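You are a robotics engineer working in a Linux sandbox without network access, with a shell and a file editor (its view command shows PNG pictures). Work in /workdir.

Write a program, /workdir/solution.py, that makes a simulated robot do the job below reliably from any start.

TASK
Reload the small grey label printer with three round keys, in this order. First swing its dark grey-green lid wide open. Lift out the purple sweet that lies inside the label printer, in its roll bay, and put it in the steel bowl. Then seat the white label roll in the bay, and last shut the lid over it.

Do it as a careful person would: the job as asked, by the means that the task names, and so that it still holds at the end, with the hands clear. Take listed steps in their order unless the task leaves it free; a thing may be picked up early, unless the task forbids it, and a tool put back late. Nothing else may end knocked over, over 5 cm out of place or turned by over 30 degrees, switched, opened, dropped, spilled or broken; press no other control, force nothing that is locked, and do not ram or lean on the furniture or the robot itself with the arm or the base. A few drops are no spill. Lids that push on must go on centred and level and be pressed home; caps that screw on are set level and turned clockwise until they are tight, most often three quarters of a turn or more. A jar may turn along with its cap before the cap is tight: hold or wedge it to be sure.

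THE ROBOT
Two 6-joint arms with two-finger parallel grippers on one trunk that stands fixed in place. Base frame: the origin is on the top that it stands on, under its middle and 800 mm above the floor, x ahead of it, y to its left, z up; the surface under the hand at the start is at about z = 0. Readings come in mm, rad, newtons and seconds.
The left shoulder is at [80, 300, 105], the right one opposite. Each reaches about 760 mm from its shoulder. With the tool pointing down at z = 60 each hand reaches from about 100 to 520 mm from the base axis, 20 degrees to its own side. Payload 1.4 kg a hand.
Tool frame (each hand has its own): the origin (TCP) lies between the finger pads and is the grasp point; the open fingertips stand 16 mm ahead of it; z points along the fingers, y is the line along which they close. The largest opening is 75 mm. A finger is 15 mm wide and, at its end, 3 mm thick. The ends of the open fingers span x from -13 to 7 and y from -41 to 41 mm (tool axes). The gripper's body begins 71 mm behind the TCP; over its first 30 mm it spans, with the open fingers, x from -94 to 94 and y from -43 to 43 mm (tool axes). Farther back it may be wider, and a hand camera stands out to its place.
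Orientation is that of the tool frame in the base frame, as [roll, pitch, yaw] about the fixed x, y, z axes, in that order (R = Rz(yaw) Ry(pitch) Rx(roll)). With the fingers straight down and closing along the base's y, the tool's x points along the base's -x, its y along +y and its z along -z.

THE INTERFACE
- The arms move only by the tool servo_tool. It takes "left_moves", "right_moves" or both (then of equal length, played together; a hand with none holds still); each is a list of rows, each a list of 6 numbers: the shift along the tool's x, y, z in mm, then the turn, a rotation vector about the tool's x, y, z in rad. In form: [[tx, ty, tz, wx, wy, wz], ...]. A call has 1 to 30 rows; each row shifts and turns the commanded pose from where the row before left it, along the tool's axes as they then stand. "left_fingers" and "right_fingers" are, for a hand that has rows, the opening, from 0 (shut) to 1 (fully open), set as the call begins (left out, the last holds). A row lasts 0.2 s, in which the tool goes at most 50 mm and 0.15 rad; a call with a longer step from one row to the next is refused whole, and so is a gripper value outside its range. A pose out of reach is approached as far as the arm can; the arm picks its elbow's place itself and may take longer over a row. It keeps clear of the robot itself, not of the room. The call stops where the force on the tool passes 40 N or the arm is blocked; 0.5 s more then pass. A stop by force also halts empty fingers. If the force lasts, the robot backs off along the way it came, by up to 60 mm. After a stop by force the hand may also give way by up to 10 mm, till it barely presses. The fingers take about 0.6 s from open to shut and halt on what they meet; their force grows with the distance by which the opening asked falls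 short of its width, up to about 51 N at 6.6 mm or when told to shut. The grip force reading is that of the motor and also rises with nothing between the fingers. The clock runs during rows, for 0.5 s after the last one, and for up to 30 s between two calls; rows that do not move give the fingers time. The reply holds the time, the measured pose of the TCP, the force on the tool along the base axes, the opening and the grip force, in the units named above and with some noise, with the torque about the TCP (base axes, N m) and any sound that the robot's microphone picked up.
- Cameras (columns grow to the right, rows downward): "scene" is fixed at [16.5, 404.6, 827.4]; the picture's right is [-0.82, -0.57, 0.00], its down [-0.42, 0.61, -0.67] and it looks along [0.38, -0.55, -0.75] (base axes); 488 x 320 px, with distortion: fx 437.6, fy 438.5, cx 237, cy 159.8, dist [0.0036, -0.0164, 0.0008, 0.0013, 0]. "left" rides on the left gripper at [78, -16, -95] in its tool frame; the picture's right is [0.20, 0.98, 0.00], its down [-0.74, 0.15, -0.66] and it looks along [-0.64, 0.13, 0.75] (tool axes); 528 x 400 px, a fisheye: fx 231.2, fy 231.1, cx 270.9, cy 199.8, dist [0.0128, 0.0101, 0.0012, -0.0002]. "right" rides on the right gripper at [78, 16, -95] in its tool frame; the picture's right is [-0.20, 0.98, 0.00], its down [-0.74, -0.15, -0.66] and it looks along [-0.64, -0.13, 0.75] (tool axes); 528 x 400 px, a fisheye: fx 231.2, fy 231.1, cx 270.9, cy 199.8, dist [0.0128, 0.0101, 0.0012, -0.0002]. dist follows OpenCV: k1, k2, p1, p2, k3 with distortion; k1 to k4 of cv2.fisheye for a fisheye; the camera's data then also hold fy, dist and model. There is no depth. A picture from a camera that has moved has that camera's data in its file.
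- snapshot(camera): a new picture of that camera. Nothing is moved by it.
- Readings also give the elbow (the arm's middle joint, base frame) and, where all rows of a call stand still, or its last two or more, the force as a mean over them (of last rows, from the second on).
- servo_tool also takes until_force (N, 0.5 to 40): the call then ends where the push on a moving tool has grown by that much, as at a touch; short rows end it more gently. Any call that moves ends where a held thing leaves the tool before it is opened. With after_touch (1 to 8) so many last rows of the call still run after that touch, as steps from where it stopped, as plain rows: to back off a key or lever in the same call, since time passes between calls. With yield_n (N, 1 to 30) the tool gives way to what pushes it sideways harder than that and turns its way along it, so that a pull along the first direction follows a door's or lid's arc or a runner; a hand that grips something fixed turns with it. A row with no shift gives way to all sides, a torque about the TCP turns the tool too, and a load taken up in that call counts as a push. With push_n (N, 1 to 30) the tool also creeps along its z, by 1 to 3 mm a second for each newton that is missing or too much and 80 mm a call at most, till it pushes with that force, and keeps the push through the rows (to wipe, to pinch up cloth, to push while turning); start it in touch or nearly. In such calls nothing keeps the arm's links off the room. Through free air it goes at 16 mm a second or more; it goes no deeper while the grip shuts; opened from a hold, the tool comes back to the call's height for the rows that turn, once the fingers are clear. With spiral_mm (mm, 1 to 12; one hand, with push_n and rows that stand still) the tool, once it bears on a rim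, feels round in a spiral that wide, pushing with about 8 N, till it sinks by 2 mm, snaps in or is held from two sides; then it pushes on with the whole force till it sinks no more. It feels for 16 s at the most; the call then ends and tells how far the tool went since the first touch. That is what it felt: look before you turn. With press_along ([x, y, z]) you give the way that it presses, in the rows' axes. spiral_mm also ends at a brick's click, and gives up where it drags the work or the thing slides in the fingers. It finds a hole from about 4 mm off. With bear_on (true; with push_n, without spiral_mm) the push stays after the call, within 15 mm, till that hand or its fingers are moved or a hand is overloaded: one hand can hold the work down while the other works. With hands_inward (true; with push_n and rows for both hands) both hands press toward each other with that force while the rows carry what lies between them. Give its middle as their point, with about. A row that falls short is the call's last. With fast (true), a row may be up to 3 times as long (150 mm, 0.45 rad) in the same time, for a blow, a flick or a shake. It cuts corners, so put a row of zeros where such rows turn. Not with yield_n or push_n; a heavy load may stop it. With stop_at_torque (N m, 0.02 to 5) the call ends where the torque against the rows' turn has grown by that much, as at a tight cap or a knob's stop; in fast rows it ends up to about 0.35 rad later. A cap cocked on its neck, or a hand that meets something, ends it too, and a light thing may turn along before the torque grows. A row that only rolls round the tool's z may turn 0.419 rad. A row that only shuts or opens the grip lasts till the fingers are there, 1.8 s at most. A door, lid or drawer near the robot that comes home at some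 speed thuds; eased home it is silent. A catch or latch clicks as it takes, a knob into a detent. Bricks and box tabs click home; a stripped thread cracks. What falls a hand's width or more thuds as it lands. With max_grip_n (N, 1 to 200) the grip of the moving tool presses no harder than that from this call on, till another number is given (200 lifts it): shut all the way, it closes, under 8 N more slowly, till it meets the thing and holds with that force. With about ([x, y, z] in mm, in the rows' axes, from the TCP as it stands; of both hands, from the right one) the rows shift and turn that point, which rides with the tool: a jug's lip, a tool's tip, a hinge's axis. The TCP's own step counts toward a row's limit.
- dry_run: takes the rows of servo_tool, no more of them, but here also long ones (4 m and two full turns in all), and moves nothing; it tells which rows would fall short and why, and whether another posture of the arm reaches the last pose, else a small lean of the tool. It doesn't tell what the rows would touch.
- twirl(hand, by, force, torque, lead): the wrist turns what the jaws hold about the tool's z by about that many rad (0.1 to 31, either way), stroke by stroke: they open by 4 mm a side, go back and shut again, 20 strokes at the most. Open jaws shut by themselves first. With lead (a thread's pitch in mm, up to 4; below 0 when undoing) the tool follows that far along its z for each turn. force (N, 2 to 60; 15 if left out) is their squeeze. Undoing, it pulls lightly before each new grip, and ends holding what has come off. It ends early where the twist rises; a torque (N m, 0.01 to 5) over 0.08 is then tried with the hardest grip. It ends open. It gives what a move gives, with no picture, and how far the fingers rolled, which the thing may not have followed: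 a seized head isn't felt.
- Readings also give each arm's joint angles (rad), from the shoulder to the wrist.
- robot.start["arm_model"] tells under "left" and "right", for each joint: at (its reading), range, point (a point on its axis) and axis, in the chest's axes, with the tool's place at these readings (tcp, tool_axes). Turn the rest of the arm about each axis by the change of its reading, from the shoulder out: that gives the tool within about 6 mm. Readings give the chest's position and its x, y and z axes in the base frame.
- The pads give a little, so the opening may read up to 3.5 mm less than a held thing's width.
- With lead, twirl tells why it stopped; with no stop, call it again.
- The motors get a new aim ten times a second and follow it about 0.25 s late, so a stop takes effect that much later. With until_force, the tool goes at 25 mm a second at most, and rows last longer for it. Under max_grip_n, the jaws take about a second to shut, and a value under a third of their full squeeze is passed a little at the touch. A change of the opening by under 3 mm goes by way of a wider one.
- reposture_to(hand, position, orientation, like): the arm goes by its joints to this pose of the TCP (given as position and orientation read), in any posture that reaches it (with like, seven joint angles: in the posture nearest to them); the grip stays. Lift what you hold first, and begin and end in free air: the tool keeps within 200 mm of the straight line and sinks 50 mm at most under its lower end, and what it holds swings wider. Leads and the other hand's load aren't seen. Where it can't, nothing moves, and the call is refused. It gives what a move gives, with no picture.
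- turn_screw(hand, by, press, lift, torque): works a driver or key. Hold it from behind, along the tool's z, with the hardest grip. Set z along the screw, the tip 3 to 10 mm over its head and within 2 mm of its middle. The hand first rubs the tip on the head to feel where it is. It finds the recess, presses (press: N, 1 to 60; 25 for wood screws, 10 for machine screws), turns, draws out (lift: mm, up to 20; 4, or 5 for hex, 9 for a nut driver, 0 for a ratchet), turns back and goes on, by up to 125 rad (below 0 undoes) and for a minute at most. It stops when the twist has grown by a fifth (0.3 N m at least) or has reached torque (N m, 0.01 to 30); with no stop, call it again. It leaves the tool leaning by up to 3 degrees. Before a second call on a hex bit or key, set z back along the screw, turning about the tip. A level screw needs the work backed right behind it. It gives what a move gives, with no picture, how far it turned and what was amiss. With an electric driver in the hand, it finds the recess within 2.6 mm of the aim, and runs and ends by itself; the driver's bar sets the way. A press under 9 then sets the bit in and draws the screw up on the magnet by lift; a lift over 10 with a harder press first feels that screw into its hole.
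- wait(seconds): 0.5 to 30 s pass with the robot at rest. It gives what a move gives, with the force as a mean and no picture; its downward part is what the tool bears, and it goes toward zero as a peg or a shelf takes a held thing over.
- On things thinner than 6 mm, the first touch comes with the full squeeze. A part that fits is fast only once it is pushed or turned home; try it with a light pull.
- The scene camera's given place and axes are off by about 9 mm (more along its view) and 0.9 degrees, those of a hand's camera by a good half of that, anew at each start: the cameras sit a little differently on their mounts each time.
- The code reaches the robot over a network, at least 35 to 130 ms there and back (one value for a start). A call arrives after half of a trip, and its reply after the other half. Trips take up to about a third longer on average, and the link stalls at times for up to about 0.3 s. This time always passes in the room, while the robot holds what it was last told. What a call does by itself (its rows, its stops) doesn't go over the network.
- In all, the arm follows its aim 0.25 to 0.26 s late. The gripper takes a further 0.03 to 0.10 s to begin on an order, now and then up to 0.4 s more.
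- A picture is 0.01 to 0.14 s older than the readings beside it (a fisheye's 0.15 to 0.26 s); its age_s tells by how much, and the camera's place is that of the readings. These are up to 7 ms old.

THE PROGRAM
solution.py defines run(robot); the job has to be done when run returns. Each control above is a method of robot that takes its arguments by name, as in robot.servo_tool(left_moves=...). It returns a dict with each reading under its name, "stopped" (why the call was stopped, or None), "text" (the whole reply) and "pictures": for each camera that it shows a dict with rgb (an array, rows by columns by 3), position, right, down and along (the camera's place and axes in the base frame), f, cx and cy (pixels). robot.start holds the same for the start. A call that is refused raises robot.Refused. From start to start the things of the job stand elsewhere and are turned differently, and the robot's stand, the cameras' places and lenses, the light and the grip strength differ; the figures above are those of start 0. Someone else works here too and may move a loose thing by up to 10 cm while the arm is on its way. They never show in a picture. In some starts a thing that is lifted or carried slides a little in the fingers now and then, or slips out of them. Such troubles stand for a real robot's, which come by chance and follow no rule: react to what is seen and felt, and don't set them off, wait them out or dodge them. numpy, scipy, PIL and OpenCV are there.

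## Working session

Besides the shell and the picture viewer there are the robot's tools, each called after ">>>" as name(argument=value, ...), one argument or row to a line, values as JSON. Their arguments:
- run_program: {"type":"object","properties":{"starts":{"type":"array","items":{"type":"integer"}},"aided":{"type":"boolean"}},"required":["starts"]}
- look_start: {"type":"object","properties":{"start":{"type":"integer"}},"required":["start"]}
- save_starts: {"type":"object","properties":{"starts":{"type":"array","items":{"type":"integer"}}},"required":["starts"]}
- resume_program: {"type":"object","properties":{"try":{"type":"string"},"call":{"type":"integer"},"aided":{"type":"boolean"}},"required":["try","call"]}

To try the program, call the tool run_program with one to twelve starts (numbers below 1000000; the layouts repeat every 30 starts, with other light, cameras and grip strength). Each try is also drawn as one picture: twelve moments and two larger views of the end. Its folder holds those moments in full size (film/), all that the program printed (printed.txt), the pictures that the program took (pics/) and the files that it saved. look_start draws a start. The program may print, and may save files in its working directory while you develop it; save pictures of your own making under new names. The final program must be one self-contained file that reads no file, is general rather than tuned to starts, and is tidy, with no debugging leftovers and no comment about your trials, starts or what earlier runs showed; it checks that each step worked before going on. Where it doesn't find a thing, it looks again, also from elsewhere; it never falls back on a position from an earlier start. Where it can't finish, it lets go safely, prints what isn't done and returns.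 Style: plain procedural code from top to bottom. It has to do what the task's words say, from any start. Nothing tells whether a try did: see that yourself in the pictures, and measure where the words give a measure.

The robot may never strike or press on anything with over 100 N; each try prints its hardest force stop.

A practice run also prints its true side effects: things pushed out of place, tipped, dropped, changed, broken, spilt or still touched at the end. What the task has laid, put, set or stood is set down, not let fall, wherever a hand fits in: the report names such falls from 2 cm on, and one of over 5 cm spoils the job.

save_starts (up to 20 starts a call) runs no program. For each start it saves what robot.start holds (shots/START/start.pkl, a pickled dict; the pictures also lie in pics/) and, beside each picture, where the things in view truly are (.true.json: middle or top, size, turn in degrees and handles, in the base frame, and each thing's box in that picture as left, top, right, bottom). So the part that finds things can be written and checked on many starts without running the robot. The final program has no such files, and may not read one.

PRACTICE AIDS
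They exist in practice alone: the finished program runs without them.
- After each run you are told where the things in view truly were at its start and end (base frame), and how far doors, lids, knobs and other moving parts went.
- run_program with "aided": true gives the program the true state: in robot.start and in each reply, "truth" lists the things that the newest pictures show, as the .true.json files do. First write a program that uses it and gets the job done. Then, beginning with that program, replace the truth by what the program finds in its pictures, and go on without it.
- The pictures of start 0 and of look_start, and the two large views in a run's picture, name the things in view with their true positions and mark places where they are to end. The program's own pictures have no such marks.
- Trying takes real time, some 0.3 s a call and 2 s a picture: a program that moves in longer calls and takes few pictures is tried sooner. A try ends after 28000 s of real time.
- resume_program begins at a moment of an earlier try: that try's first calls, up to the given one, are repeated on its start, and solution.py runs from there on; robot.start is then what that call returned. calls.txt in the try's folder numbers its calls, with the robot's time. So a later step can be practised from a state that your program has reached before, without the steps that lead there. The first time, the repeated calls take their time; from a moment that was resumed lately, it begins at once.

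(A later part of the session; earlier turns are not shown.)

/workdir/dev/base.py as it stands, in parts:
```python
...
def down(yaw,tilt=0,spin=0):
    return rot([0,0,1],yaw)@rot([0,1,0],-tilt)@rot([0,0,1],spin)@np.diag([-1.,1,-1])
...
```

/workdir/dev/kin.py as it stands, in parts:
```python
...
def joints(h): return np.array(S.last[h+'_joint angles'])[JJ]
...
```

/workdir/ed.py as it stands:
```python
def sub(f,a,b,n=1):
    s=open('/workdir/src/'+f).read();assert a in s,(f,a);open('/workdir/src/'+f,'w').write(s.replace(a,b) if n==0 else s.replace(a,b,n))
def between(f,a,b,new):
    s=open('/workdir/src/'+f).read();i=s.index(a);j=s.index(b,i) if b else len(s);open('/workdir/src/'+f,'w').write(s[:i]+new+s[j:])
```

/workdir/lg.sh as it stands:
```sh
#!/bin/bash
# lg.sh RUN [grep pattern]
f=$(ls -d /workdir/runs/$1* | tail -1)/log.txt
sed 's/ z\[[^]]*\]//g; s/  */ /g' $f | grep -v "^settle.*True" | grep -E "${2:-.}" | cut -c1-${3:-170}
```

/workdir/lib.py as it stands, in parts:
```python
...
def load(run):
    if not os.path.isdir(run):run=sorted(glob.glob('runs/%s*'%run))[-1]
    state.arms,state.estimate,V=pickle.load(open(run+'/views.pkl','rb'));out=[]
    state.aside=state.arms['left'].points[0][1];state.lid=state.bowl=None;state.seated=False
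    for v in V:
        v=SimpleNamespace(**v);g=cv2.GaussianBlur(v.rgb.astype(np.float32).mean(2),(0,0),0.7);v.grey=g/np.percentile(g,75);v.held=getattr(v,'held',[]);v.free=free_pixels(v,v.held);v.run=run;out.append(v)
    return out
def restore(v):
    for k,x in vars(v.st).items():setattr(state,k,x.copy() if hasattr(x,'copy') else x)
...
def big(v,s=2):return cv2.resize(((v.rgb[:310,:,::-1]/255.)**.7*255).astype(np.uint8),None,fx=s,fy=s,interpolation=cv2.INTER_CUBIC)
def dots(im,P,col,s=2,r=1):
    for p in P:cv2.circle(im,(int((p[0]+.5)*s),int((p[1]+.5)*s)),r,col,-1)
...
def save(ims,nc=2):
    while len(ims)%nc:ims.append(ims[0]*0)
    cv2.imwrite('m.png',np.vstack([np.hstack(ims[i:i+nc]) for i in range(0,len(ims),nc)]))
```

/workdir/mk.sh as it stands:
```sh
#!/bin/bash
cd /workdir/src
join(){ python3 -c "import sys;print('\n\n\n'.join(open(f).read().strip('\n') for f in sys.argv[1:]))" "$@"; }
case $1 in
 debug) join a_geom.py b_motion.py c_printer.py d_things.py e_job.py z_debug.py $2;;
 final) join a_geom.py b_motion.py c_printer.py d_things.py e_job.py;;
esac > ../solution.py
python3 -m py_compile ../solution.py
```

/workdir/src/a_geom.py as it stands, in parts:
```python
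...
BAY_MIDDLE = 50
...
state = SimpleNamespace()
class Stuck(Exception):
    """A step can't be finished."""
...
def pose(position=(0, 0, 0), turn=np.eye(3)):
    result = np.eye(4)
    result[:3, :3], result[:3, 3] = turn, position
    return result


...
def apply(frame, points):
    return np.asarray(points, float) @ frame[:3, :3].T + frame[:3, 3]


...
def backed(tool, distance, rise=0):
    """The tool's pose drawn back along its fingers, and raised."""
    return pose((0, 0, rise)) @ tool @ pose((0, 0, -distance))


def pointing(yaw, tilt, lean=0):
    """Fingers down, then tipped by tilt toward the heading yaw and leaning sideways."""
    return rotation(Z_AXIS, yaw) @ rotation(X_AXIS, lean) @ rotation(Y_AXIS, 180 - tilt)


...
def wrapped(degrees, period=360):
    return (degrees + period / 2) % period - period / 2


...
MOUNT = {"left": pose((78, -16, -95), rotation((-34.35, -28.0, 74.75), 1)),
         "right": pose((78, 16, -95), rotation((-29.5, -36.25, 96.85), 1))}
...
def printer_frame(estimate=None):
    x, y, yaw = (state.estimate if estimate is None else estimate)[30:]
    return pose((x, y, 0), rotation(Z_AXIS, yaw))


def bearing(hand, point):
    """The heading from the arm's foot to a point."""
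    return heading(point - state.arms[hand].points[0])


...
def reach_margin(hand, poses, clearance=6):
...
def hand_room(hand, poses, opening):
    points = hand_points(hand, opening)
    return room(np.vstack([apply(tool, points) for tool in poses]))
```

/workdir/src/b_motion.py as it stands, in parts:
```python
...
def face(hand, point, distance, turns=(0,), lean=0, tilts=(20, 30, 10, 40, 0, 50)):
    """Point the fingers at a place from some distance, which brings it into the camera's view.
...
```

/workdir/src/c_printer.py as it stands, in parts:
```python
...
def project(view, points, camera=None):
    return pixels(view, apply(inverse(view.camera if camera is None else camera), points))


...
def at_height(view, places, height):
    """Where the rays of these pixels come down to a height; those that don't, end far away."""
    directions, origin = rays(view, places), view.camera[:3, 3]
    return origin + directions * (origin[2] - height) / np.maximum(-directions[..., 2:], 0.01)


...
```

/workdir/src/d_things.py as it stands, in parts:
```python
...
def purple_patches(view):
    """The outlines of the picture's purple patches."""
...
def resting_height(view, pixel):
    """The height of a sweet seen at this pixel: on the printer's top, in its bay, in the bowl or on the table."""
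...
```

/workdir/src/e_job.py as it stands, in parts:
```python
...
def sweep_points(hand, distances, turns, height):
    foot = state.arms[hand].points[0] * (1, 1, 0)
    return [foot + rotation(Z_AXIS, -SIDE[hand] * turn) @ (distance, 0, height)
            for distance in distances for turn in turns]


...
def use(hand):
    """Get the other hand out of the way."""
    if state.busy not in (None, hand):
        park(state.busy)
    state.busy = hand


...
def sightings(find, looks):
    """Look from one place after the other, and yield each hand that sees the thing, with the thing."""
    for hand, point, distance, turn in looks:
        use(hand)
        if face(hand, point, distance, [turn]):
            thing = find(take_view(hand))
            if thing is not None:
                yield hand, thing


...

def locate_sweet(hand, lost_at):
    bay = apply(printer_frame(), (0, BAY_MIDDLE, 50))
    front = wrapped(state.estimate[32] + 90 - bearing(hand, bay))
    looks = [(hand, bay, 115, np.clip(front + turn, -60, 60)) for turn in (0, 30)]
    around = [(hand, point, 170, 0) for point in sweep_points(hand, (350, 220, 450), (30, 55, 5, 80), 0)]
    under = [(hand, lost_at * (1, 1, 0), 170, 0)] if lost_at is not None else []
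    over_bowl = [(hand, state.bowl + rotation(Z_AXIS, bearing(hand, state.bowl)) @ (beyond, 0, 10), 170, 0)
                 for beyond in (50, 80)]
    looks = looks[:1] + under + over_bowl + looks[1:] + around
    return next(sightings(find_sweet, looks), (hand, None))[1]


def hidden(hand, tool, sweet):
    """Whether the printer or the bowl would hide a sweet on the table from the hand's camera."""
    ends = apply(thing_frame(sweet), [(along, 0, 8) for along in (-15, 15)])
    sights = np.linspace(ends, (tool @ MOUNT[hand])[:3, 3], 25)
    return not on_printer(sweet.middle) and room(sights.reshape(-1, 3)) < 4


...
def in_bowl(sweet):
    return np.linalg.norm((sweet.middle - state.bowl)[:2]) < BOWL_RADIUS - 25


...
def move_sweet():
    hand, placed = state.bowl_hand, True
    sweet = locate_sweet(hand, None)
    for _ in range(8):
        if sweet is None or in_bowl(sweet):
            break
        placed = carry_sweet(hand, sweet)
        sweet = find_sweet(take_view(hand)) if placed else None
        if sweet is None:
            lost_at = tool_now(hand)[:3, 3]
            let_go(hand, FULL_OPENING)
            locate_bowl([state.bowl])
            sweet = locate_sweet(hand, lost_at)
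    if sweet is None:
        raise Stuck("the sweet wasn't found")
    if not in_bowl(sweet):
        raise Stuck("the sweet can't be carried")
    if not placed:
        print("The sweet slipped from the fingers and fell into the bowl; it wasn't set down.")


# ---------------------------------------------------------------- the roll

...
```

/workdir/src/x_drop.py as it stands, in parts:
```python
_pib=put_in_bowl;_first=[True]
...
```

```bash
cd /workdir && ./lg.sh 038_start131 . 190 | sed -n '/INJECT/,$p' | grep -v "^slide" | head -90; grep -l leant runs/038*/log.txt; cat pm.py
```

```text
INJECT True [481.6 130.7 141. ]
set_fingers left 34 -> True t113.1 e[-1. 0.4 -3. -0.1 0.1 0.3] F[ 2. -1. 1.] w34.4/0 ['heard: thud'] 
set_fingers left 2 -> True t114.2 e[ 0.1 0.1 -1.4 -0.1 -0.1 0.3] F[-3. 2. -2.] w2.6/0 
travel left P[551.8 211.3 118.5] [2 P[568. 207.8 23.2]] 25 -> True t118.5 e[-2.6 -0. 0. 0.1 0.4 0.3] F[-0. -0. 1.] w2.6/0 
go_to_best -> [2 P[574.9 206.6 26.2]] 
set_fingers left 75 -> True t119.9 e[-1.6 -0.8 -0.3 -0. 0.2 0.2] F[-2. 0. 0.] w74.8/0 
travel left P[438.3 231.2 161.1] -> True t122.7 e[-2. -0.9 -1.4 0.1 0.5 -0.1] F[ 1. -0. 2.] w74.8/0 
 view 13 left ['locate_bowl', 'confirmed', 'sightings'] t 122.7 lid true 102.9
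find_bowl -> None TRUE [595.4 145.8 40. ] -149.0 (1.8s)
travel left P[403. 207.9 204.5] -> True t127.0 e[ 0.7 0.2 -0.9 -0.1 -0.5 0.2] F[-3. 2. -2.] w74.8/0 
 view 14 left ['locate_bowl', 'confirmed', 'sightings'] t 127.0 lid true 102.9
find_bowl -> middle=[596.5 146.2 1.7] s0.33 TRUE [595.4 145.8 40. ] -149.0 (2.4s)
travel left P[513. 147.6 151.3] -> True t132.5 e[-0.6 0.5 1.7 -0.1 -0.1 -0.1] F[-4. 2. -3.] w74.8/0 
 view 15 left ['move_sweet', 'locate_bowl', 'confirmed'] t 132.5 lid true 102.9
find_bowl -> middle=[599.6 149.8 -1.3] s0.35 TRUE [595.4 145.8 40. ] -149.0 (2.2s)
travel left P[274.9 3.2 158.1] -> True t137.9 e[ 0.8 -1. -1.6 -0.3 -0.4 0.1] F[ 1. -0. -0.] w74.8/0 
 view 16 left ['move_sweet', 'locate_sweet', 'sightings'] t 137.9 lid true 102.9
find_sweet -> middle=[485.6 131. 6. ] yaw=164.3 TRUE [484.5 130.6 6. ] -106.0 
set_fingers left 54 -> True t139.1 e[ 0.1 0.2 -2.1 -0. -0.1 0.1] F[-0. 1. -2.] w54.0/0 
travel left P[434.1 145.5 71.5] [2 P[471.8 135.7 15.7]] 40 -> True t150.9 e[-4.4 1. -1.7 -0.1 0.2 0.1] F[-2. 1. -0.] w54.0/0 
go_to_best -> [2 P[478.3 133.1 18.7]] (5.2s)
 view 17 left ['move_sweet', 'carry_sweet', 'approach'] t 150.9 lid true 102.9
find_sweet -> middle=[477.8 134.5 6. ] yaw=169.9 TRUE [484.5 130.6 6. ] -106.0 
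travel left P[437.9 141.6 78.6] [2 P[467.9 137.7 16.3]] 40 -> True t164.0 e[-0.8 0.4 0.2 -0.1 -0.2 -0.1] F[-5. 2. -2.] w54.0/0 
go_to_best -> [2 P[474.4 135.1 19.3]] (7.6s)
 view 18 left ['move_sweet', 'carry_sweet', 'approach'] t 164.0 lid true 102.9
find_sweet -> middle=[480.5 131.8 6. ] yaw=165.3 TRUE [484.5 130.6 6. ] -106.0 
set_fingers left 0 18 -> True t174.1 e[ 2.5 -0.9 0.6 0. -0.3 -0.1] F[-1. -1. -1.] w23.3/15 
pick_up -> P[ 6.7 0. 12.2] 
travel left P[570.4 157.8 119.8] [2 P[589.7 152.6 27.2]] 25 -> True t179.6 e[-0.3 0.5 -1.2 -0.1 0.2 0.5] F[ 3. -1. 1.] w23.3/15 
go_to_best -> [2 P[596.4 150.7 30.2]] 
 view 19 left ['carry_sweet', 'put_in_bowl', 'put_in_bowl'] t 179.6 lid true 102.9
find_bowl -> middle=[588.5 148.7 3.6] s0.31 TRUE [606.4 142.8 40. ] -147.0 (2.1s)
set_fingers left 40 -> True t187.6 e[ 0.8 -0.6 -1.2 -0.1 0. -0. ] F[-4. 1. -0.] w40.3/0 
 view 20 left ['run', 'run', 'move_sweet'] t 189.5 lid true 102.9
find_sweet -> None TRUE [598.4 146.8 10. ] -107.0 
set_fingers left 75 -> True t190.8 e[ 1.5 0.2 -2.8 -0.1 -0.1 -0. ] F[ 4. -1. 1.] w75.2/0 
travel left P[448.6 188.7 165.7] -> True t193.2 e[-2.8 -2.1 -1.5 0.1 0.3 -0.2] F[ 4. -1. 2.] w75.2/0 
 view 21 left ['locate_bowl', 'confirmed', 'sightings'] t 193.2 lid true 102.9
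find_bowl -> middle=[597.6 147.9 0.5] s0.34 TRUE [606.4 142.8 40. ] -147.0 (1.9s)
travel left P[514.1 149. 150.1] -> True t197.7 e[-0.6 -2.2 -1.1 -0.1 -0.2 -0.3] F[-5. 3. -3.] w75.2/0 
 view 22 left ['move_sweet', 'locate_bowl', 'confirmed'] t 197.7 lid true 102.9
find_bowl -> middle=[609.6 144.2 -0.9] s0.35 TRUE [606.4 142.8 40. ] -147.0 (2.3s)
travel left P[274.9 3.2 158.1] -> True t203.2 e[-0.6 -2.2 0.3 -0.1 -0.3 0.3] F[ 2. -3. 2.] w75.2/0 
 view 23 left ['move_sweet', 'locate_sweet', 'sightings'] t 203.2 lid true 102.9
find_sweet -> None TRUE [598.4 146.8 10. ] -107.0 
travel left P[479.9 180.5 147.2] -> True t205.8 e[-1.6 -1.8 -0.4 0.1 0.2 0.3] F[-0. 1. -0.] w75.2/0 
 view 24 left ['move_sweet', 'locate_sweet', 'sightings'] t 205.8 lid true 102.9
find_sweet -> None TRUE [598.4 146.8 10. ] -107.0 
travel left P[532.4 166. 118.4] -> True t208.5 e[-1.6 -0.3 -2.4 -0.1 0.5 0.2] F[ 4. -2. 0.] w75.2/0 
 view 25 left ['move_sweet', 'locate_sweet', 'sightings'] t 208.5 lid true 102.9
find_sweet -> None TRUE [598.4 146.8 10. ] -107.0 
travel left P[561.3 157.9 118.4] -> True t209.9 e[ 0.1 0.4 0.4 -0.4 -0.4 0.3] F[-4. 0. -1.] w75.2/0 
 view 26 left ['move_sweet', 'locate_sweet', 'sightings'] t 209.9 lid true 102.9
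find_sweet -> None TRUE [598.4 146.8 10. ] -107.0 
travel left P[266.4 -15.2 158.1] -> True t214.2 e[-3.8 0.3 -1.1 -0.1 -0.1 0.4] F[-2. 4. -2.] w75.2/0 
 view 27 left ['move_sweet', 'locate_sweet', 'sightings'] t 214.2 lid true 102.9
find_sweet -> None TRUE [598.4 146.8 10. ] -107.0 
travel left P[312.9 153.9 159.7] -> True t217.3 e[-0.8 1.3 0.6 0.4 0.2 0.4] F[ 1. -1. 1.] w75.2/0 
 view 28 left ['move_sweet', 'locate_sweet', 'sightings'] t 217.3 lid true 102.9
find_sweet -> None TRUE [598.4 146.8 10. ] -107.0 
travel left P[227.5 60.7 159.7] -> True t219.4 e[-2.4 0.6 0.5 0.2 0.2 0.1] F[-0. 1. -0.] w75.2/0 
 view 29 left ['move_sweet', 'locate_sweet', 'sightings'] t 219.4 lid true 102.9
find_sweet -> None TRUE [598.4 146.8 10. ] -107.0 
travel left P[350.8 274.4 159.7] -> True t222.6 e[-1. -1. -0.2 0.1 0.1 0.1] F[ 2. -0. 1.] w75.2/0 
 view 30 left ['move_sweet', 'locate_sweet', 'sightings'] t 222.6 lid true 102.9
find_sweet -> None TRUE [598.4 146.8 10. ] -107.0 
travel left P[110.8 12.4 159.7] -> True t226.9 e[-0.3 1.5 0.7 -0.2 0.1 0.1] F[ 0. -1. 0.] w75.2/0 
 view 31 left ['move_sweet', 'locate_sweet', 'sightings'] t 226.9 lid true 102.9
find_sweet -> None TRUE [598.4 146.8 10. ] -107.0 
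travel left P[200.3 218.9 159.7] -> True t230.1 e[ 0. -1.9 0. -0.1 -0.1 -0.1] F[ 1. -1. 1.] w75.2/0 
 view 32 left ['move_sweet', 'locate_sweet', 'sightings'] t 230.1 lid true 102.9
find_sweet -> None TRUE [598.4 146.8 10. ] -107.0 
travel left P[152.9 167.2 159.7] -> True t232.1 e[-0.3 -0.1 -0.4 -0.2 0. 0.1] F[-0. -1. 1.] w75.2/0 
 view 33 left ['move_sweet', 'locate_sweet', 'sightings'] t 232.1 lid true 102.9
find_sweet -> None TRUE [598.4 146.8 10. ] -107.0 
travel left P[221.3 285.7 159.7] -> True t235.1 e[-0.7 -0.2 -0.9 0.2 0. -0.2] F[-1. -1. -0.] w75.2/0 
 view 34 left ['move_sweet', 'locate_sweet', 'sightings'] t 235.1 lid true 102.9
find_sweet -> None TRUE [598.4 146.8 10. ] -107.0 
travel left P[ 88.2 140.4 159.7] -> True t239.2 e[-2.2 -0.1 -0.3 0.1 0.3 -0.1] F[ 0. 1. -2.] w75.2/0 
 view 35 left ['move_sweet', 'locate_sweet', 'sightings'] t 239.2 lid true 102.9
find_sweet -> None TRUE [598.4 146.8 10. ] -107.0 
travel left P[399.5 103.9 159.7] -> True t242.3 e[-4.7 3. 0.2 -0. 0.2 0.3] F[-3. 2. -2.] w75.2/0 
 view 36 left ['move_sweet', 'locate_sweet', 'sightings'] t 242.3 lid true 102.9
find_sweet -> None TRUE [598.4 146.8 10. ] -107.0 
travel left P[284.9 -21.2 159.7] -> True t244.5 e[-1.6 2.3 2.6 -0.2 -0.1 0.1] F[-0. 2. -0.] w75.2/0 
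 view 37 left ['move_sweet', 'locate_sweet', 'sightings'] t 244.5 lid true 102.9
find_sweet -> None TRUE [598.4 146.8 10. ] -107.0 
travel left P[423.7 268. 147.2] -> True t247.7 e[-1.1 1.8 -0.6 0.1 0.5 0.2] F[ 2. 0. -0.] w75.2/0 
 view 38 left ['move_sweet', 'locate_sweet', 'sightings'] t 247.7 lid true 102.9
import sys,glob
from PIL import Image,ImageDraw
d=glob.glob('runs/'+sys.argv[1])[0]+'/pics/';a,b=int(sys.argv[2]),int(sys.argv[3])
fs=[f for f in sorted(glob.glob(d+'*.png')) if a<=int(f.split('/')[-1][:3])<=b]
nc=4;W,H=396,300
M=Image.new('RGB',(W*nc,H*((len(fs)+nc-1)//nc)))
for i,f in enumerate(fs):
    im=Image.open(f).convert('RGB').resize((W,H))
    ImageDraw.Draw(im).text((4,4),f.split('/')[-1],fill=(255,0,0))
    M.paste(im,((i%nc)*W,(i//nc)*H))
M.save('m.png');print(len(fs))
```

```bash
cd /workdir && cat > t25.py <<'E'
from lib import *
V=load('038_start131');ims=[]
for n in (20,22,25,26):
    v=V[n];restore(v);im=big(v,1.5)
    P=project(v,np.array([[598.4,146.8,10]]));dots(im,P,(0,0,255),1.5,2)
    for p in purple_patches(v):
        h=resting_height(v,p.mean(0));print(n,p.mean(0),h,None if h is None else cv2.minAreaRect(np.float32(at_height(v,p,h+1.5)[:,:2])))
        cv2.polylines(im,[(p*1.5).astype(np.int32)],True,(0,255,0),1)
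    ims.append(im)
save(ims)
E
python3 t25.py
```

```text
20 [280.5  91. ] 10 ((619.1265258789062, 150.6636505126953), (3.2788164615631104, 7.316879749298096), 5.147685527801514)
22 [267.  94.] 10 ((613.6734008789062, 144.5450439453125), (18.63469696044922, 6.811482906341553), 72.0809097290039)
```

View /workdir/m.png

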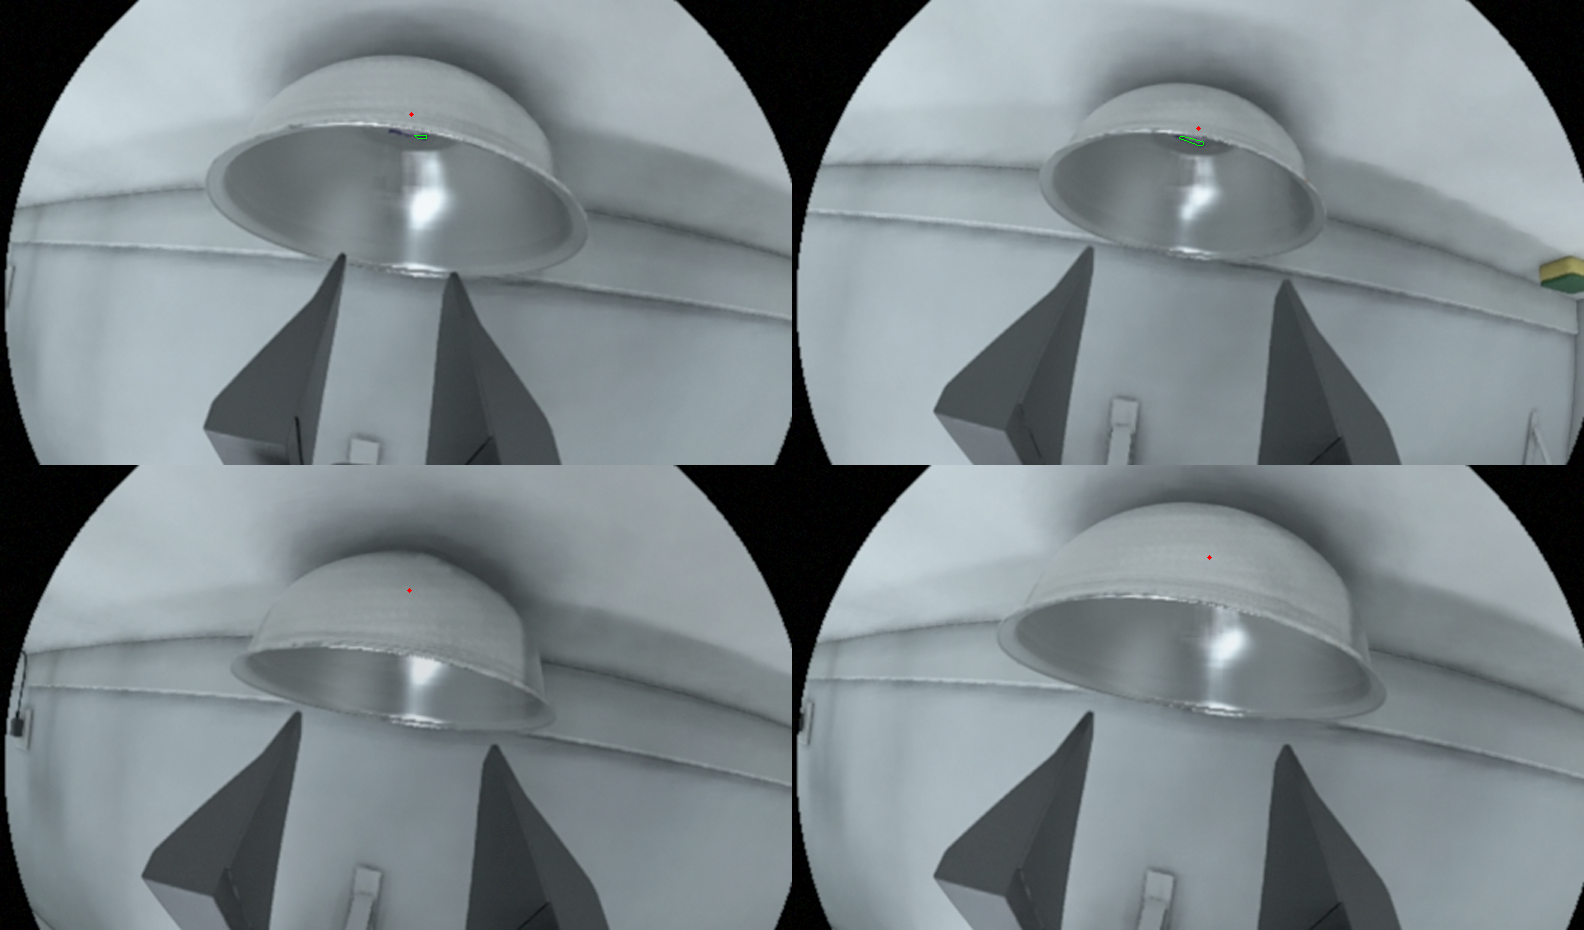

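```bash
cd /workdir && cat > t26.py <<'E'
from lib import *
for run in ('038_start131','038_start130','024_start153'):
    V=load(run);v=[v for v in V if 'put_in_bowl' in v.by][0];restore(v);hand='left'
    for b in [(440,200),(545,260),(606,143),(640,250),(640,60)]:
        state.bowl=np.array([*b,0.]);out=[]
        for turn,lean in ((90,-35),(-90,35),(90,-50),(-90,50),(90,-60),(-90,60)):
            r='-'
            for extra,tilt in product((0,30),(0,-15,15)):
                point=state.bowl+(0,0,10)
                goal=backed(pose(point,pointing(bearing(hand,point)+turn,tilt,lean)),160+extra)
                if abs(backed(goal,150)[1,3])<state.aside+15 and reach_margin(hand,[goal],15)>.05 and hand_room(hand,[goal],75)>20:
                    cam=goal@MOUNT[hand];d=cam[:3,3]-point
                    r='%d/%d:%.2f'%(extra,tilt,d[2]/np.linalg.norm(d[:2]));break
            out.append(r)
        print(run,b,out)
print(state.arms['left'].limits)
E
python3 t26.py
```

```text
038_start131 (440, 200) ['0/0:1.41', '0/0:1.13', '0/0:0.88', '0/0:0.69', '0/0:0.62', '0/0:0.47']
038_start131 (545, 260) ['0/0:1.41', '0/0:1.13', '0/0:0.88', '0/0:0.69', '0/0:0.62', '0/0:0.47']
038_start131 (606, 143) ['0/0:1.41', '0/0:1.13', '0/0:0.88', '0/0:0.69', '0/0:0.62', '0/0:0.47']
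038_start131 (640, 250) ['0/0:1.41', '0/0:1.13', '0/0:0.88', '0/0:0.69', '0/0:0.62', '0/0:0.47']
038_start131 (640, 60) ['0/0:1.41', '0/0:1.13', '0/0:0.88', '0/0:0.69', '0/0:0.62', '0/0:0.47']
038_start130 (440, 200) ['0/0:1.41', '0/0:1.13', '0/0:0.88', '0/0:0.69', '0/0:0.62', '0/0:0.47']
038_start130 (545, 260) ['0/0:1.41', '0/0:1.13', '0/0:0.88', '0/0:0.69', '0/0:0.62', '0/0:0.47']
038_start130 (606, 143) ['0/0:1.41', '0/0:1.13', '0/0:0.88', '0/0:0.69', '0/0:0.62', '0/0:0.47']
038_start130 (640, 250) ['0/0:1.41', '0/0:1.13', '0/0:0.88', '0/0:0.69', '0/0:0.62', '0/0:0.47']
038_start130 (640, 60) ['0/15:1.06', '0/0:1.13', '0/0:0.88', '0/0:0.69', '0/0:0.62', '0/0:0.47']
024_start153 (440, 200) ['0/0:1.41', '0/0:1.13', '0/0:0.88', '0/0:0.69', '0/0:0.62', '0/0:0.47']
024_start153 (545, 260) ['0/0:1.41', '0/0:1.13', '0/0:0.88', '0/0:0.69', '0/0:0.62', '0/0:0.47']
024_start153 (606, 143) ['0/0:1.41', '0/0:1.13', '0/0:0.88', '0/0:0.69', '0/0:0.62', '0/0:0.47']
024_start153 (640, 250) ['0/0:1.41', '0/0:1.13', '0/0:0.88', '0/0:0.69', '0/0:0.62', '0/0:0.47']
024_start153 (640, 60) ['0/0:1.41', '0/0:1.13', '0/0:0.88', '0/0:0.69', '0/0:0.62', '0/0:0.47']
[[-2.6  3. ]
 [-1.5  2.1]
 [ 0.   3.1]
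 [-1.5  1.5]
 [ 0.   3.1]
 [-2.1  2.1]]
```

```bash
cd /workdir && cat > e4.py <<'E'
from ed import *
sub('e_job.py','''    for hand, point, distance, turn in looks:
        use(hand)
        if face(hand, point, distance, [turn]):''','''    for hand, point, distance, turn, *slant in looks:
        use(hand)
        if face(hand, point, distance, [turn], *slant):''')
between('e_job.py','''def locate_sweet(hand, lost_at):''','''def hidden(''','''def locate_sweet(hand, lost_at):
    """Look into the bay, under the place of a loss, into the bowl and all around.
    The wrist is rolled for the bowl, so that the camera sees over its rim."""
    bay = apply(printer_frame(), (0, BAY_MIDDLE, 50))
    front = wrapped(state.estimate[32] + 90 - bearing(hand, bay))
    into_bay = [(hand, bay, 115, np.clip(front + turn, -60, 60)) for turn in (0, 30)]
    under = [(hand, lost_at * (1, 1, 0), 170, 0)] if lost_at is not None else []
    into_bowl = [(hand, state.bowl + (0, 0, 10), 160, 90 * side, -lean * side, (0, 15))
                 for lean, side in product((25, 35), (1, -1))]
    around = [(hand, point, 170, 0) for point in sweep_points(hand, (350, 220, 450), (30, 55, 5, 80), 0)]
    looks = into_bay[:1] + under + into_bowl + into_bay[1:] + around
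    return next(sightings(find_sweet, looks), (hand, None))[1]


''')
sub('e_job.py','hand, placed = state.bowl_hand, True','hand, placed = state.bowl_hand, False')
between('e_job.py','''    if sweet is None:
        raise Stuck("the sweet wasn't found")''','''# ---------------------------------------------------------------- the roll''','''    if sweet is None and placed:
        print("The sweet was set down in the bowl; it shows neither there nor anywhere else.")
    elif sweet is None:
        raise Stuck("the sweet wasn't found")
    elif not in_bowl(sweet):
        raise Stuck("the sweet can't be carried")
    elif not placed:
        print("The sweet is in the bowl, but it fell in and wasn't set down.")


''')
E
python3 e4.py; cat > src/x_hide.py <<'E'
_fs=find_sweet;_pib=put_in_bowl;_skip=[]
def put_in_bowl(hand,held,size):
    r=_pib(hand,held,size);_skip.extend([1]*6);return r
def find_sweet(v):
    r=_fs(v)
    if _skip:_skip.pop();return None
    return r
def seat_roll():pass
def shut_lid():pass
E
./mk.sh debug x_hide.py
```

```text
(no output)
```

>>> run_program(
  starts=[131,126,140],
  aided=true,
)

```text
start 131: the program ran to its end; ended at 182 s after 112 calls; force stops 0; side effects: none; picture: runs/039_start131/film.png
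truly, at the start (base frame, mm): lid of the label printer middle [306.0, -22.0, 92.0], turned to -0.0 degrees (shut 0.0, open 105.0); steel mixing bowl middle [578.0, 203.0, 40.0], turned -149.0 degrees; label roll middle [136.0, -190.0, 21.0], turned -64.0 degrees; label printer cord middle [363.0, -221.0, 9.0]; purple tub lid middle [370.0, 430.0, 64.0], turned -90.0 degrees; label printer plug middle [518.0, -248.0, 21.0], turned -129.0 degrees; tub with the purple lid middle [370.0, 430.0, 33.0], turned -90.0 degrees; green tub lid middle [230.0, 430.0, 64.0], turned -90.0 degrees; shop scale middle [370.0, -530.0, 210.0], turned -90.0 degrees; tub with the green lid middle [230.0, 430.0, 33.0], turned -90.0 degrees; power key of the label printer middle [258.0, 68.0, 89.0], slid to -0.0 (shut 0.0, open 2.0); green sweets key of the label printer middle [234.0, 39.0, 89.0], slid to -0.0 (shut 0.0, open 2.0); sweet scoop middle [300.0, 565.0, 21.0], turned 2.0 degrees; label printer middle [267.0, 11.0, 44.0], turned -130.0 degrees; purple sweets key of the label printer middle [210.0, 9.0, 89.0], slid to -0.0 (shut 0.0, open 2.0); tongs middle [326.0, 690.0, 15.0], turned 0.0 degrees
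truly, at the end (base frame, mm): lid of the label printer middle [365.0, -71.0, 147.0], turned to 102.8 degrees (shut 0.0, open 105.0); purple sweet middle [567.0, 283.0, 10.0], turned -86.0 degrees; steel mixing bowl middle [575.0, 281.0, 40.0], turned -150.0 degrees; label roll middle [136.0, -190.0, 21.0], turned -64.0 degrees; roll bay of the label printer top [305.0, -21.0, 39.0], turned -130.0 degrees; label printer cord middle [363.0, -221.0, 9.0]; purple tub lid middle [370.0, 430.0, 64.0], turned -90.0 degrees; green tub lid middle [230.0, 430.0, 64.0], turned -90.0 degrees; tub with the purple lid middle [370.0, 430.0, 33.0], turned -90.0 degrees; tub with the green lid middle [230.0, 430.0, 33.0], turned -90.0 degrees; power key of the label printer middle [258.0, 68.0, 89.0], slid to -0.0 (shut 0.0, open 2.0); label printer plug middle [518.0, -248.0, 21.0], turned -129.0 degrees; shop scale middle [370.0, -530.0, 210.0], turned -90.0 degrees; green sweets key of the label printer middle [234.0, 39.0, 89.0], slid to -0.0 (shut 0.0, open 2.0); purple sweets key of the label printer middle [210.0, 9.0, 89.0], slid to -0.0 (shut 0.0, open 2.0); label printer middle [267.0, 11.0, 44.0], turned -130.0 degrees
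truly, parts that move: lid of the label printer turns from 0 (shut) to 105 (open) degrees: -0 at the start, -0 to 102.8 on the way, 102.8 at the end; power key of the label printer slides from 0 (shut) to 2 (open) mm: -0 at the start, -0 to -0 on the way, -0 at the end; green sweets key of the label printer slides from 0 (shut) to 2 (open) mm: -0 at the start, -0 to -0 on the way, -0 at the end; purple sweets key of the label printer slides from 0 (shut) to 2 (open) mm: -0 at the start, -0 to -0 on the way, -0 at the end; shop scale tare button slides from 0 (shut) to 2 (open) mm: -0 at the start, -0 to -0 on the way, -0 at the end
Done: the sweet is in the bowl, the roll is seated and the lid is shut.

start 126: the program ran to its end; ended at 185 s after 105 calls; force stops 0; side effects: none; picture: runs/039_start126/film.png
truly, at the start (base frame, mm): lid of the label printer middle [306.0, 28.0, 92.0], turned to -0.0 degrees (shut 0.0, open 105.0); purple sweet middle [305.0, 29.0, 49.0], turned -90.0 degrees; steel mixing bowl middle [583.0, 284.0, 40.0], turned -69.0 degrees; label roll middle [227.0, -110.0, 21.0], turned 142.0 degrees; roll bay of the label printer top [305.0, 29.0, 39.0], turned -130.0 degrees; label printer cord middle [363.0, -171.0, 9.0]; label printer plug middle [518.0, -198.0, 21.0], turned -129.0 degrees; shop scale middle [370.0, -480.0, 210.0], turned -90.0 degrees; purple tub lid middle [370.0, 480.0, 64.0], turned -90.0 degrees; tub with the purple lid middle [370.0, 480.0, 33.0], turned -90.0 degrees; power key of the label printer middle [258.0, 118.0, 89.0], slid to -0.0 (shut 0.0, open 2.0); green tub lid middle [230.0, 480.0, 64.0], turned -90.0 degrees; tub with the green lid middle [230.0, 480.0, 33.0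], turned -90.0 degrees; green sweets key of the label printer middle [234.0, 89.0, 89.0], slid to -0.0 (shut 0.0, open 2.0); label printer middle [267.0, 61.0, 44.0], turned -130.0 degrees; purple sweets key of the label printer middle [210.0, 59.0, 89.0], slid to -0.0 (shut 0.0, open 2.0)
truly, at the end (base frame, mm): lid of the label printer middle [364.0, -22.0, 147.0], turned to 102.7 degrees (shut 0.0, open 105.0); purple sweet middle [590.0, 290.0, 10.0], turned -105.0 degrees; steel mixing bowl middle [583.0, 284.0, 40.0], turned -69.0 degrees; label roll middle [227.0, -110.0, 21.0], turned 142.0 degrees; roll bay of the label printer top [304.0, 29.0, 39.0], turned -130.0 degrees; power key of the label printer middle [259.0, 117.0, 89.0], slid to -0.0 (shut 0.0, open 2.0); label printer cord middle [362.0, -172.0, 9.0]; shop scale middle [370.0, -480.0, 210.0], turned -90.0 degrees; purple tub lid middle [370.0, 480.0, 64.0], turned -90.0 degrees; green sweets key of the label printer middle [234.0, 88.0, 89.0], slid to -0.0 (shut 0.0, open 2.0); label printer plug middle [518.0, -198.0, 21.0], turned -129.0 degrees; purple sweets key of the label printer middle [210.0, 59.0, 89.0], slid to -0.0 (shut 0.0, open 2.0); label printer middle [267.0, 60.0, 44.0], turned -130.0 degrees; shop scale tare button middle [226.0, -540.0, 64.0], slid to -0.0 (shut 0.0, open 2.0); tub with the white lid middle [606.0, 370.0, 463.0], turned -90.0 degrees; white tub lid middle [606.0, 370.0, 494.0], turned -90.0 degrees
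truly, parts that move: lid of the label printer turns from 0 (shut) to 105 (open) degrees: -0 at the start, -0 to 102.7 on the way, 102.7 at the end; power key of the label printer slides from 0 (shut) to 2 (open) mm: -0 at the start, -0 to -0 on the way, -0 at the end; green sweets key of the label printer slides from 0 (shut) to 2 (open) mm: -0 at the start, -0 to -0 on the way, -0 at the end; purple sweets key of the label printer slides from 0 (shut) to 2 (open) mm: -0 at the start, -0 to -0 on the way, -0 at the end; shop scale tare button slides from 0 (shut) to 2 (open) mm: -0 at the start, -0 to -0 on the way, -0 at the end
Done: the sweet is in the bowl, the roll is seated and the lid is shut.

start 140: the program ran to its end; ended at 175 s after 104 calls; force stops 0; side effects: none; picture: runs/039_start140/film.png
truly, at the start (base frame, mm): lid of the label printer middle [306.0, -22.0, 92.0], turned to -0.0 degrees (shut 0.0, open 105.0); steel mixing bowl middle [440.0, 200.0, 40.0], turned -90.0 degrees; label roll middle [229.0, -319.0, 21.0], turned 102.0 degrees; label printer cord middle [363.0, -221.0, 9.0]; purple tub lid middle [370.0, 430.0, 64.0], turned -90.0 degrees; label printer plug middle [518.0, -248.0, 21.0], turned -129.0 degrees; tub with the purple lid middle [370.0, 430.0, 33.0], turned -90.0 degrees; green tub lid middle [230.0, 430.0, 64.0], turned -90.0 degrees; shop scale middle [370.0, -530.0, 210.0], turned -90.0 degrees; tub with the green lid middle [230.0, 430.0, 33.0], turned -90.0 degrees; power key of the label printer middle [258.0, 68.0, 89.0], slid to -0.0 (shut 0.0, open 2.0); green sweets key of the label printer middle [234.0, 39.0, 89.0], slid to -0.0 (shut 0.0, open 2.0); sweet scoop middle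 [300.0, 565.0, 21.0], turned 2.0 degrees; label printer middle [267.0, 11.0, 44.0], turned -130.0 degrees; purple sweets key of the label printer middle [210.0, 9.0, 89.0], slid to -0.0 (shut 0.0, open 2.0); tub with the white lid middle [606.0, 320.0, 463.0], turned -90.0 degrees
truly, at the end (base frame, mm): lid of the label printer middle [365.0, -72.0, 146.0], turned to 103.4 degrees (shut 0.0, open 105.0); purple sweet middle [431.0, 197.0, 10.0], turned -119.0 degrees; steel mixing bowl middle [440.0, 200.0, 40.0], turned -90.0 degrees; label roll middle [229.0, -319.0, 21.0], turned 102.0 degrees; roll bay of the label printer top [304.0, -21.0, 39.0], turned -130.0 degrees; purple tub lid middle [370.0, 430.0, 64.0], turned -90.0 degrees; label printer cord middle [363.0, -221.0, 9.0]; green tub lid middle [230.0, 430.0, 64.0], turned -90.0 degrees; tub with the purple lid middle [370.0, 430.0, 33.0], turned -90.0 degrees; power key of the label printer middle [259.0, 68.0, 89.0], slid to -0.0 (shut 0.0, open 2.0); label printer plug middle [518.0, -248.0, 21.0], turned -129.0 degrees; shop scale middle [370.0, -530.0, 210.0], turned -90.0 degrees; label printer middle [267.0, 11.0, 44.0], turned -130.0 degrees; tub with the white lid middle [606.0, 320.0, 463.0], turned -90.0 degrees; ink pad middle [606.0, 475.0, 438.0], turned -90.0 degrees; white tub lid middle [606.0, 320.0, 494.0], turned -90.0 degrees
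truly, parts that move: lid of the label printer turns from 0 (shut) to 105 (open) degrees: -0 at the start, -0 to 103.4 on the way, 103.4 at the end; power key of the label printer slides from 0 (shut) to 2 (open) mm: -0 at the start, -0 to -0 on the way, -0 at the end; green sweets key of the label printer slides from 0 (shut) to 2 (open) mm: -0 at the start, -0 to -0 on the way, -0 at the end; purple sweets key of the label printer slides from 0 (shut) to 2 (open) mm: -0 at the start, -0 to -0 on the way, -0 at the end; shop scale tare button slides from 0 (shut) to 2 (open) mm: -0 at the start, -0 to -0 on the way, -0 at the end
Done: the sweet is in the bowl, the roll is seated and the lid is shut.
```

```bash
cd /workdir && for s in 131 126 140; do echo == $s; ./lg.sh 039_start$s "find_sweet|travel|find_bowl|go_to" 150 | sed -n '/go_to_best/,$p' | grep -v "^go_to" | tail -22 | cut -c1-130; done; grep -l "leant\|blocked" runs/039*/log.txt; cat > t25.py <<'E'
from lib import *
ims=[]
for s in (131,126,140):
  V=load('039_start%d'%s)
  vs=[v for v in V if 'locate_sweet' in v.by and abs(v.joints[5])>1.0]
  for v in vs[:2]:
    restore(v);im=big(v,1.2)
    for p in purple_patches(v):cv2.polylines(im,[(p*1.2).astype(np.int32)],True,(0,255,0),1)
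    ims.append(im)
save(ims)
E
python3 t25.py
```

```text
== 131
find_sweet -> middle=[305. -22.2 49. ] yaw=1.5 TRUE [305. -21.4 49. ] -90.0 
travel left P[546.9 286.6 118.2] [2 P[562.2 285.9 22. ]] 25 -> True t120.4 e[-2.5 -0.3 -1.2 -0.1 0.5 0.3] F[ 5. -0. 1.] w23.4/14 
find_bowl -> middle=[569.8 282. -4.2] s0.36 TRUE [574. 280.6 40. ] -150.0 (1.5s)
find_sweet -> middle=[564.7 285.8 10. ] yaw=5.3 TRUE [566. 282.5 10. ] -86.0 
travel left P[447.7 286.3 181.3] -> True t133.9 e[ 2. 0.5 -1.3 -0.2 -0.1 -0. ] F[3. 1. 2.] w74.9/0 
find_bowl -> middle=[566. 283.1 -0.3] s0.35 TRUE [574. 280.6 40. ] -150.0 (1.8s)
travel left P[484.6 264.1 149.3] -> True t137.7 e[-0.7 -1.6 -2.1 0. 0.3 -0.4] F[-3. 1. -1.] w74.9/0 
find_bowl -> middle=[568.4 279.8 -2.5] s0.38 TRUE [574. 280.6 40. ] -150.0 (2.0s)
travel left P[275.1 2.7 158.1] -> True t142.8 e[ 3.1 -0.5 -1.2 -0.1 -0.1 0.3] F[-2. 3. -3.] w74.9/0 
find_sweet -> None TRUE [566. 282.5 10. ] -86.0 
travel left P[457.2 288.1 147.2] -> True t146.0 e[-1.5 1.8 -2.9 -0.1 0.6 0.6] F[-2. -1. -2.] w74.9/0 
find_sweet -> None TRUE [566. 282.5 10. ] -86.0 
travel left P[500.8 282.5 152.5] -> True t150.6 e[ 1.1 0.6 -0.3 0.2 -0.1 -0.3] F[ 0. -1. 0.] w74.9/0 
find_sweet -> middle=[563.7 284. 10. ] yaw=5.4 TRUE [566. 282.5 10. ] -86.0 
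travel left P[500.8 282.5 152.5] -> True t159.3 e[ 1. -1.8 -1.5 -0.4 0.2 0.4] F[-3. 0. -1.] w74.9/0 
find_sweet -> middle=[566.8 285.2 10. ] yaw=4.0 TRUE [566. 282.5 10. ] -86.0 
travel left P[476.7 283.4 138.6] -> True t168.0 e[-0.4 0.3 -1.7 0.6 0.5 -0.3] F[ 2. -1. 0.] w74.9/0 
find_sweet -> middle=[562.9 284.5 10. ] yaw=5.0 TRUE [566. 282.5 10. ] -86.0 
travel left P[476.7 283.4 138.6] -> True t176.7 e[ 0.9 -1.9 1.1 -0.7 0. 0.1] F[-3. 0. -2.] w74.9/0 
find_sweet -> middle=[566.9 283.5 10. ] yaw=2.2 TRUE [566. 282.5 10. ] -86.0 
travel left P[330.1 284.8 200. ] -> True t181.3 e[ 2. 0.6 -0.7 0.3 0.1 -0.3] F[-1. -1. -1.] w74.9/0 
travel right P[ 330.1 -285.2 200. ] -> True t182.4 e[-0.3 1.1 -1.1 0.3 -0.2 -0.3] F[-0. 0. -0.] w29.8/0 
== 126
find_sweet -> middle=[304.5 29.3 49. ] yaw=0.1 TRUE [305.7 29.5 49. ] -90.0 
travel left P[555.8 288.8 118.7] [2 P[571.2 288.3 22.6]] 25 -> True t119.5 e[ 0.1 2.1 1.3 -0.2 0.1 0.3] F[-4. 1. -2.] w23.4/16 
find_bowl -> middle=[585.3 285. -1.9] s0.42 TRUE [584.8 283.3 40. ] -69.0 (2.0s)
find_sweet -> middle=[589.8 290.7 10. ] yaw=163.7 TRUE [591.8 289.2 10. ] -105.0 
travel left P[463.2 288.4 183.6] -> True t133.4 e[ 2.8 -1. -2.1 -0.1 0. -0. ] F[2. 0. 1.] w74.9/0 
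find_bowl -> middle=[594. 283.7 -7.2] s0.34 TRUE [584.8 283.3 40. ] -69.0 (2.3s)
travel left P[512.6 264.5 142.4] -> True t137.9 e[-0.1 -1.3 1.3 0.1 0.1 -0.3] F[1. 1. 2.] w74.9/0 
find_bowl -> middle=[585.6 286.4 -0.5] s0.39 TRUE [584.8 283.3 40. ] -69.0 (2.0s)
travel left P[276. 53.7 158.1] -> True t143.3 e[ 3.7 -0.6 -2.5 0.1 0.1 0.4] F[ 0. 0. -1.] w74.9/0 
find_sweet -> None TRUE [591.8 289.2 10. ] -105.0 
travel left P[472.3 287.8 147.2] -> True t146.7 e[-0.8 -1.7 0.4 0.1 0.3 0.2] F[-4. 0. -2.] w74.9/0 
find_sweet -> middle=[590.8 291. 10. ] yaw=164.0 TRUE [591.8 289.2 10. ] -105.0 
travel left P[518. 288.1 154.5] -> True t151.6 e[ 0.3 0. 1.8 0.3 -0.4 -0.3] F[-3. -0. -1.] w74.9/0 
find_sweet -> middle=[588.2 290.4 10. ] yaw=163.6 TRUE [591.8 289.2 10. ] -105.0 
travel left P[518. 288.1 154.5] -> True t160.6 e[ 0.7 -0.2 1. -0.2 -0.1 -0. ] F[ 1. -0. 1.] w74.9/0 
find_sweet -> middle=[592.1 291. 10. ] yaw=165.9 TRUE [591.8 289.2 10. ] -105.0 
travel left P[493.9 288.7 140.6] -> True t169.6 e[ 0.7 0.5 -1.7 0.3 0.4 -0.2] F[ 0. -1. -0.] w74.9/0 
find_sweet -> middle=[587.5 290.5 10. ] yaw=163.3 TRUE [591.8 289.2 10. ] -105.0 
travel left P[493.9 288.7 140.6] -> True t178.7 e[ 1.4 -0.6 -0.3 -0.4 0.1 0.2] F[ 2. -0. -1.] w74.9/0 
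find_sweet -> middle=[592.2 290.8 10. ] yaw=166.2 TRUE [591.8 289.2 10. ] -105.0 
travel left P[329.9 284.9 200. ] -> True t183.8 e[ 2.2 -0.9 1.2 0.2 -0.3 -0.4] F[1. 0. 0.] w74.9/0 
travel right P[ 329.9 -285.1 200. ] -> True t185.0 e[-0.3 0.4 1.2 0.2 -0. -0.3] F[-3. 1. -2.] w29.8/0 
== 140
find_sweet -> middle=[302.4 -22.3 49. ] yaw=1.1 TRUE [303.1 -22.1 49. ] -90.0 
travel left P[417.9 204.7 125.7] [2 P[425.1 203. 25.4]] 25 -> True t113.7 e[-1.5 0.5 0.2 0.2 0.2 0.4] F[ 4. -1. 1.] w23.3/14 
find_bowl -> middle=[434.9 201. 0.9] s0.43 TRUE [438.5 197.6 40. ] -90.0 (2.2s)
find_sweet -> middle=[430.2 198.8 10. ] yaw=150.6 TRUE [429.5 194.6 10. ] -119.0 
travel left P[372.1 217.6 219.4] -> True t126.6 e[ 0.8 -0.2 -0.3 -0.1 -0.2 0.1] F[-0. -1. -1.] w75.3/0 
find_bowl -> middle=[434.5 203.7 3.6] s0.53 TRUE [438.5 197.6 40. ] -90.0 (2.1s)
travel left P[390.1 203.3 175.8] -> True t130.8 e[-0.9 0.2 0.9 -0.3 0. -0.2] F[ 3. -1. 2.] w75.3/0 
find_bowl -> middle=[434.6 200.9 1.7] s0.45 TRUE [438.5 197.6 40. ] -90.0 (2.7s)
travel left P[273.3 2.1 158.1] -> True t136.2 e[-0.8 0.8 0.5 -0.1 0.2 0.3] F[-2. 3. -3.] w75.3/0 
find_sweet -> None TRUE [429.5 194.6 10. ] -119.0 
travel left P[361.3 220.6 159.7] -> True t139.1 e[0. 0.2 1.7 0.1 0. 0.5] F[-4. 2. -2.] w75.3/0 
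find_sweet -> middle=[429.2 198.8 10. ] yaw=150.3 TRUE [429.5 194.6 10. ] -119.0 
travel left P[369.3 218.2 156.7] -> True t143.7 e[-1.5 0.2 0.1 0.2 0.3 -0.1] F[ 1. -0. 2.] w75.3/0 
find_sweet -> middle=[429.9 198.5 10. ] yaw=150.8 TRUE [429.5 194.6 10. ] -119.0 
travel left P[369.3 218.2 156.7] -> True t152.4 e[-0.7 0.3 0.2 -0.3 0.2 0.3] F[ 1. -0. 0.] w75.3/0 
find_sweet -> middle=[433.3 196.7 10. ] yaw=151.1 TRUE [429.5 194.6 10. ] -119.0 
travel left P[345.9 224.4 142.8] -> True t161.0 e[-0.6 -0.2 -0.3 0.2 0.1 -0. ] F[2. 0. 1.] w75.3/0 
find_sweet -> middle=[430.3 199. 10. ] yaw=150.6 TRUE [429.5 194.6 10. ] -119.0 
travel left P[345.9 224.4 142.8] -> True t169.5 e[ 0. -0.2 0.4 -0.3 0.2 0.2] F[ 1. 0. -0.] w75.3/0 
find_sweet -> middle=[433. 195.7 10. ] yaw=149.7 TRUE [429.5 194.6 10. ] -119.0 
travel left P[330. 285.2 200. ] -> True t174.1 e[ 0.7 0.2 -0. 0.1 -0.2 -0.3] F[-2. 1. -3.] w75.3/0 
travel right P[ 330. -284.8 200. ] -> True t175.2 e[ 1. 0.7 -0.2 0.2 -0.2 0.1] F[ 0. -0. -0.] w29.5/0 
```

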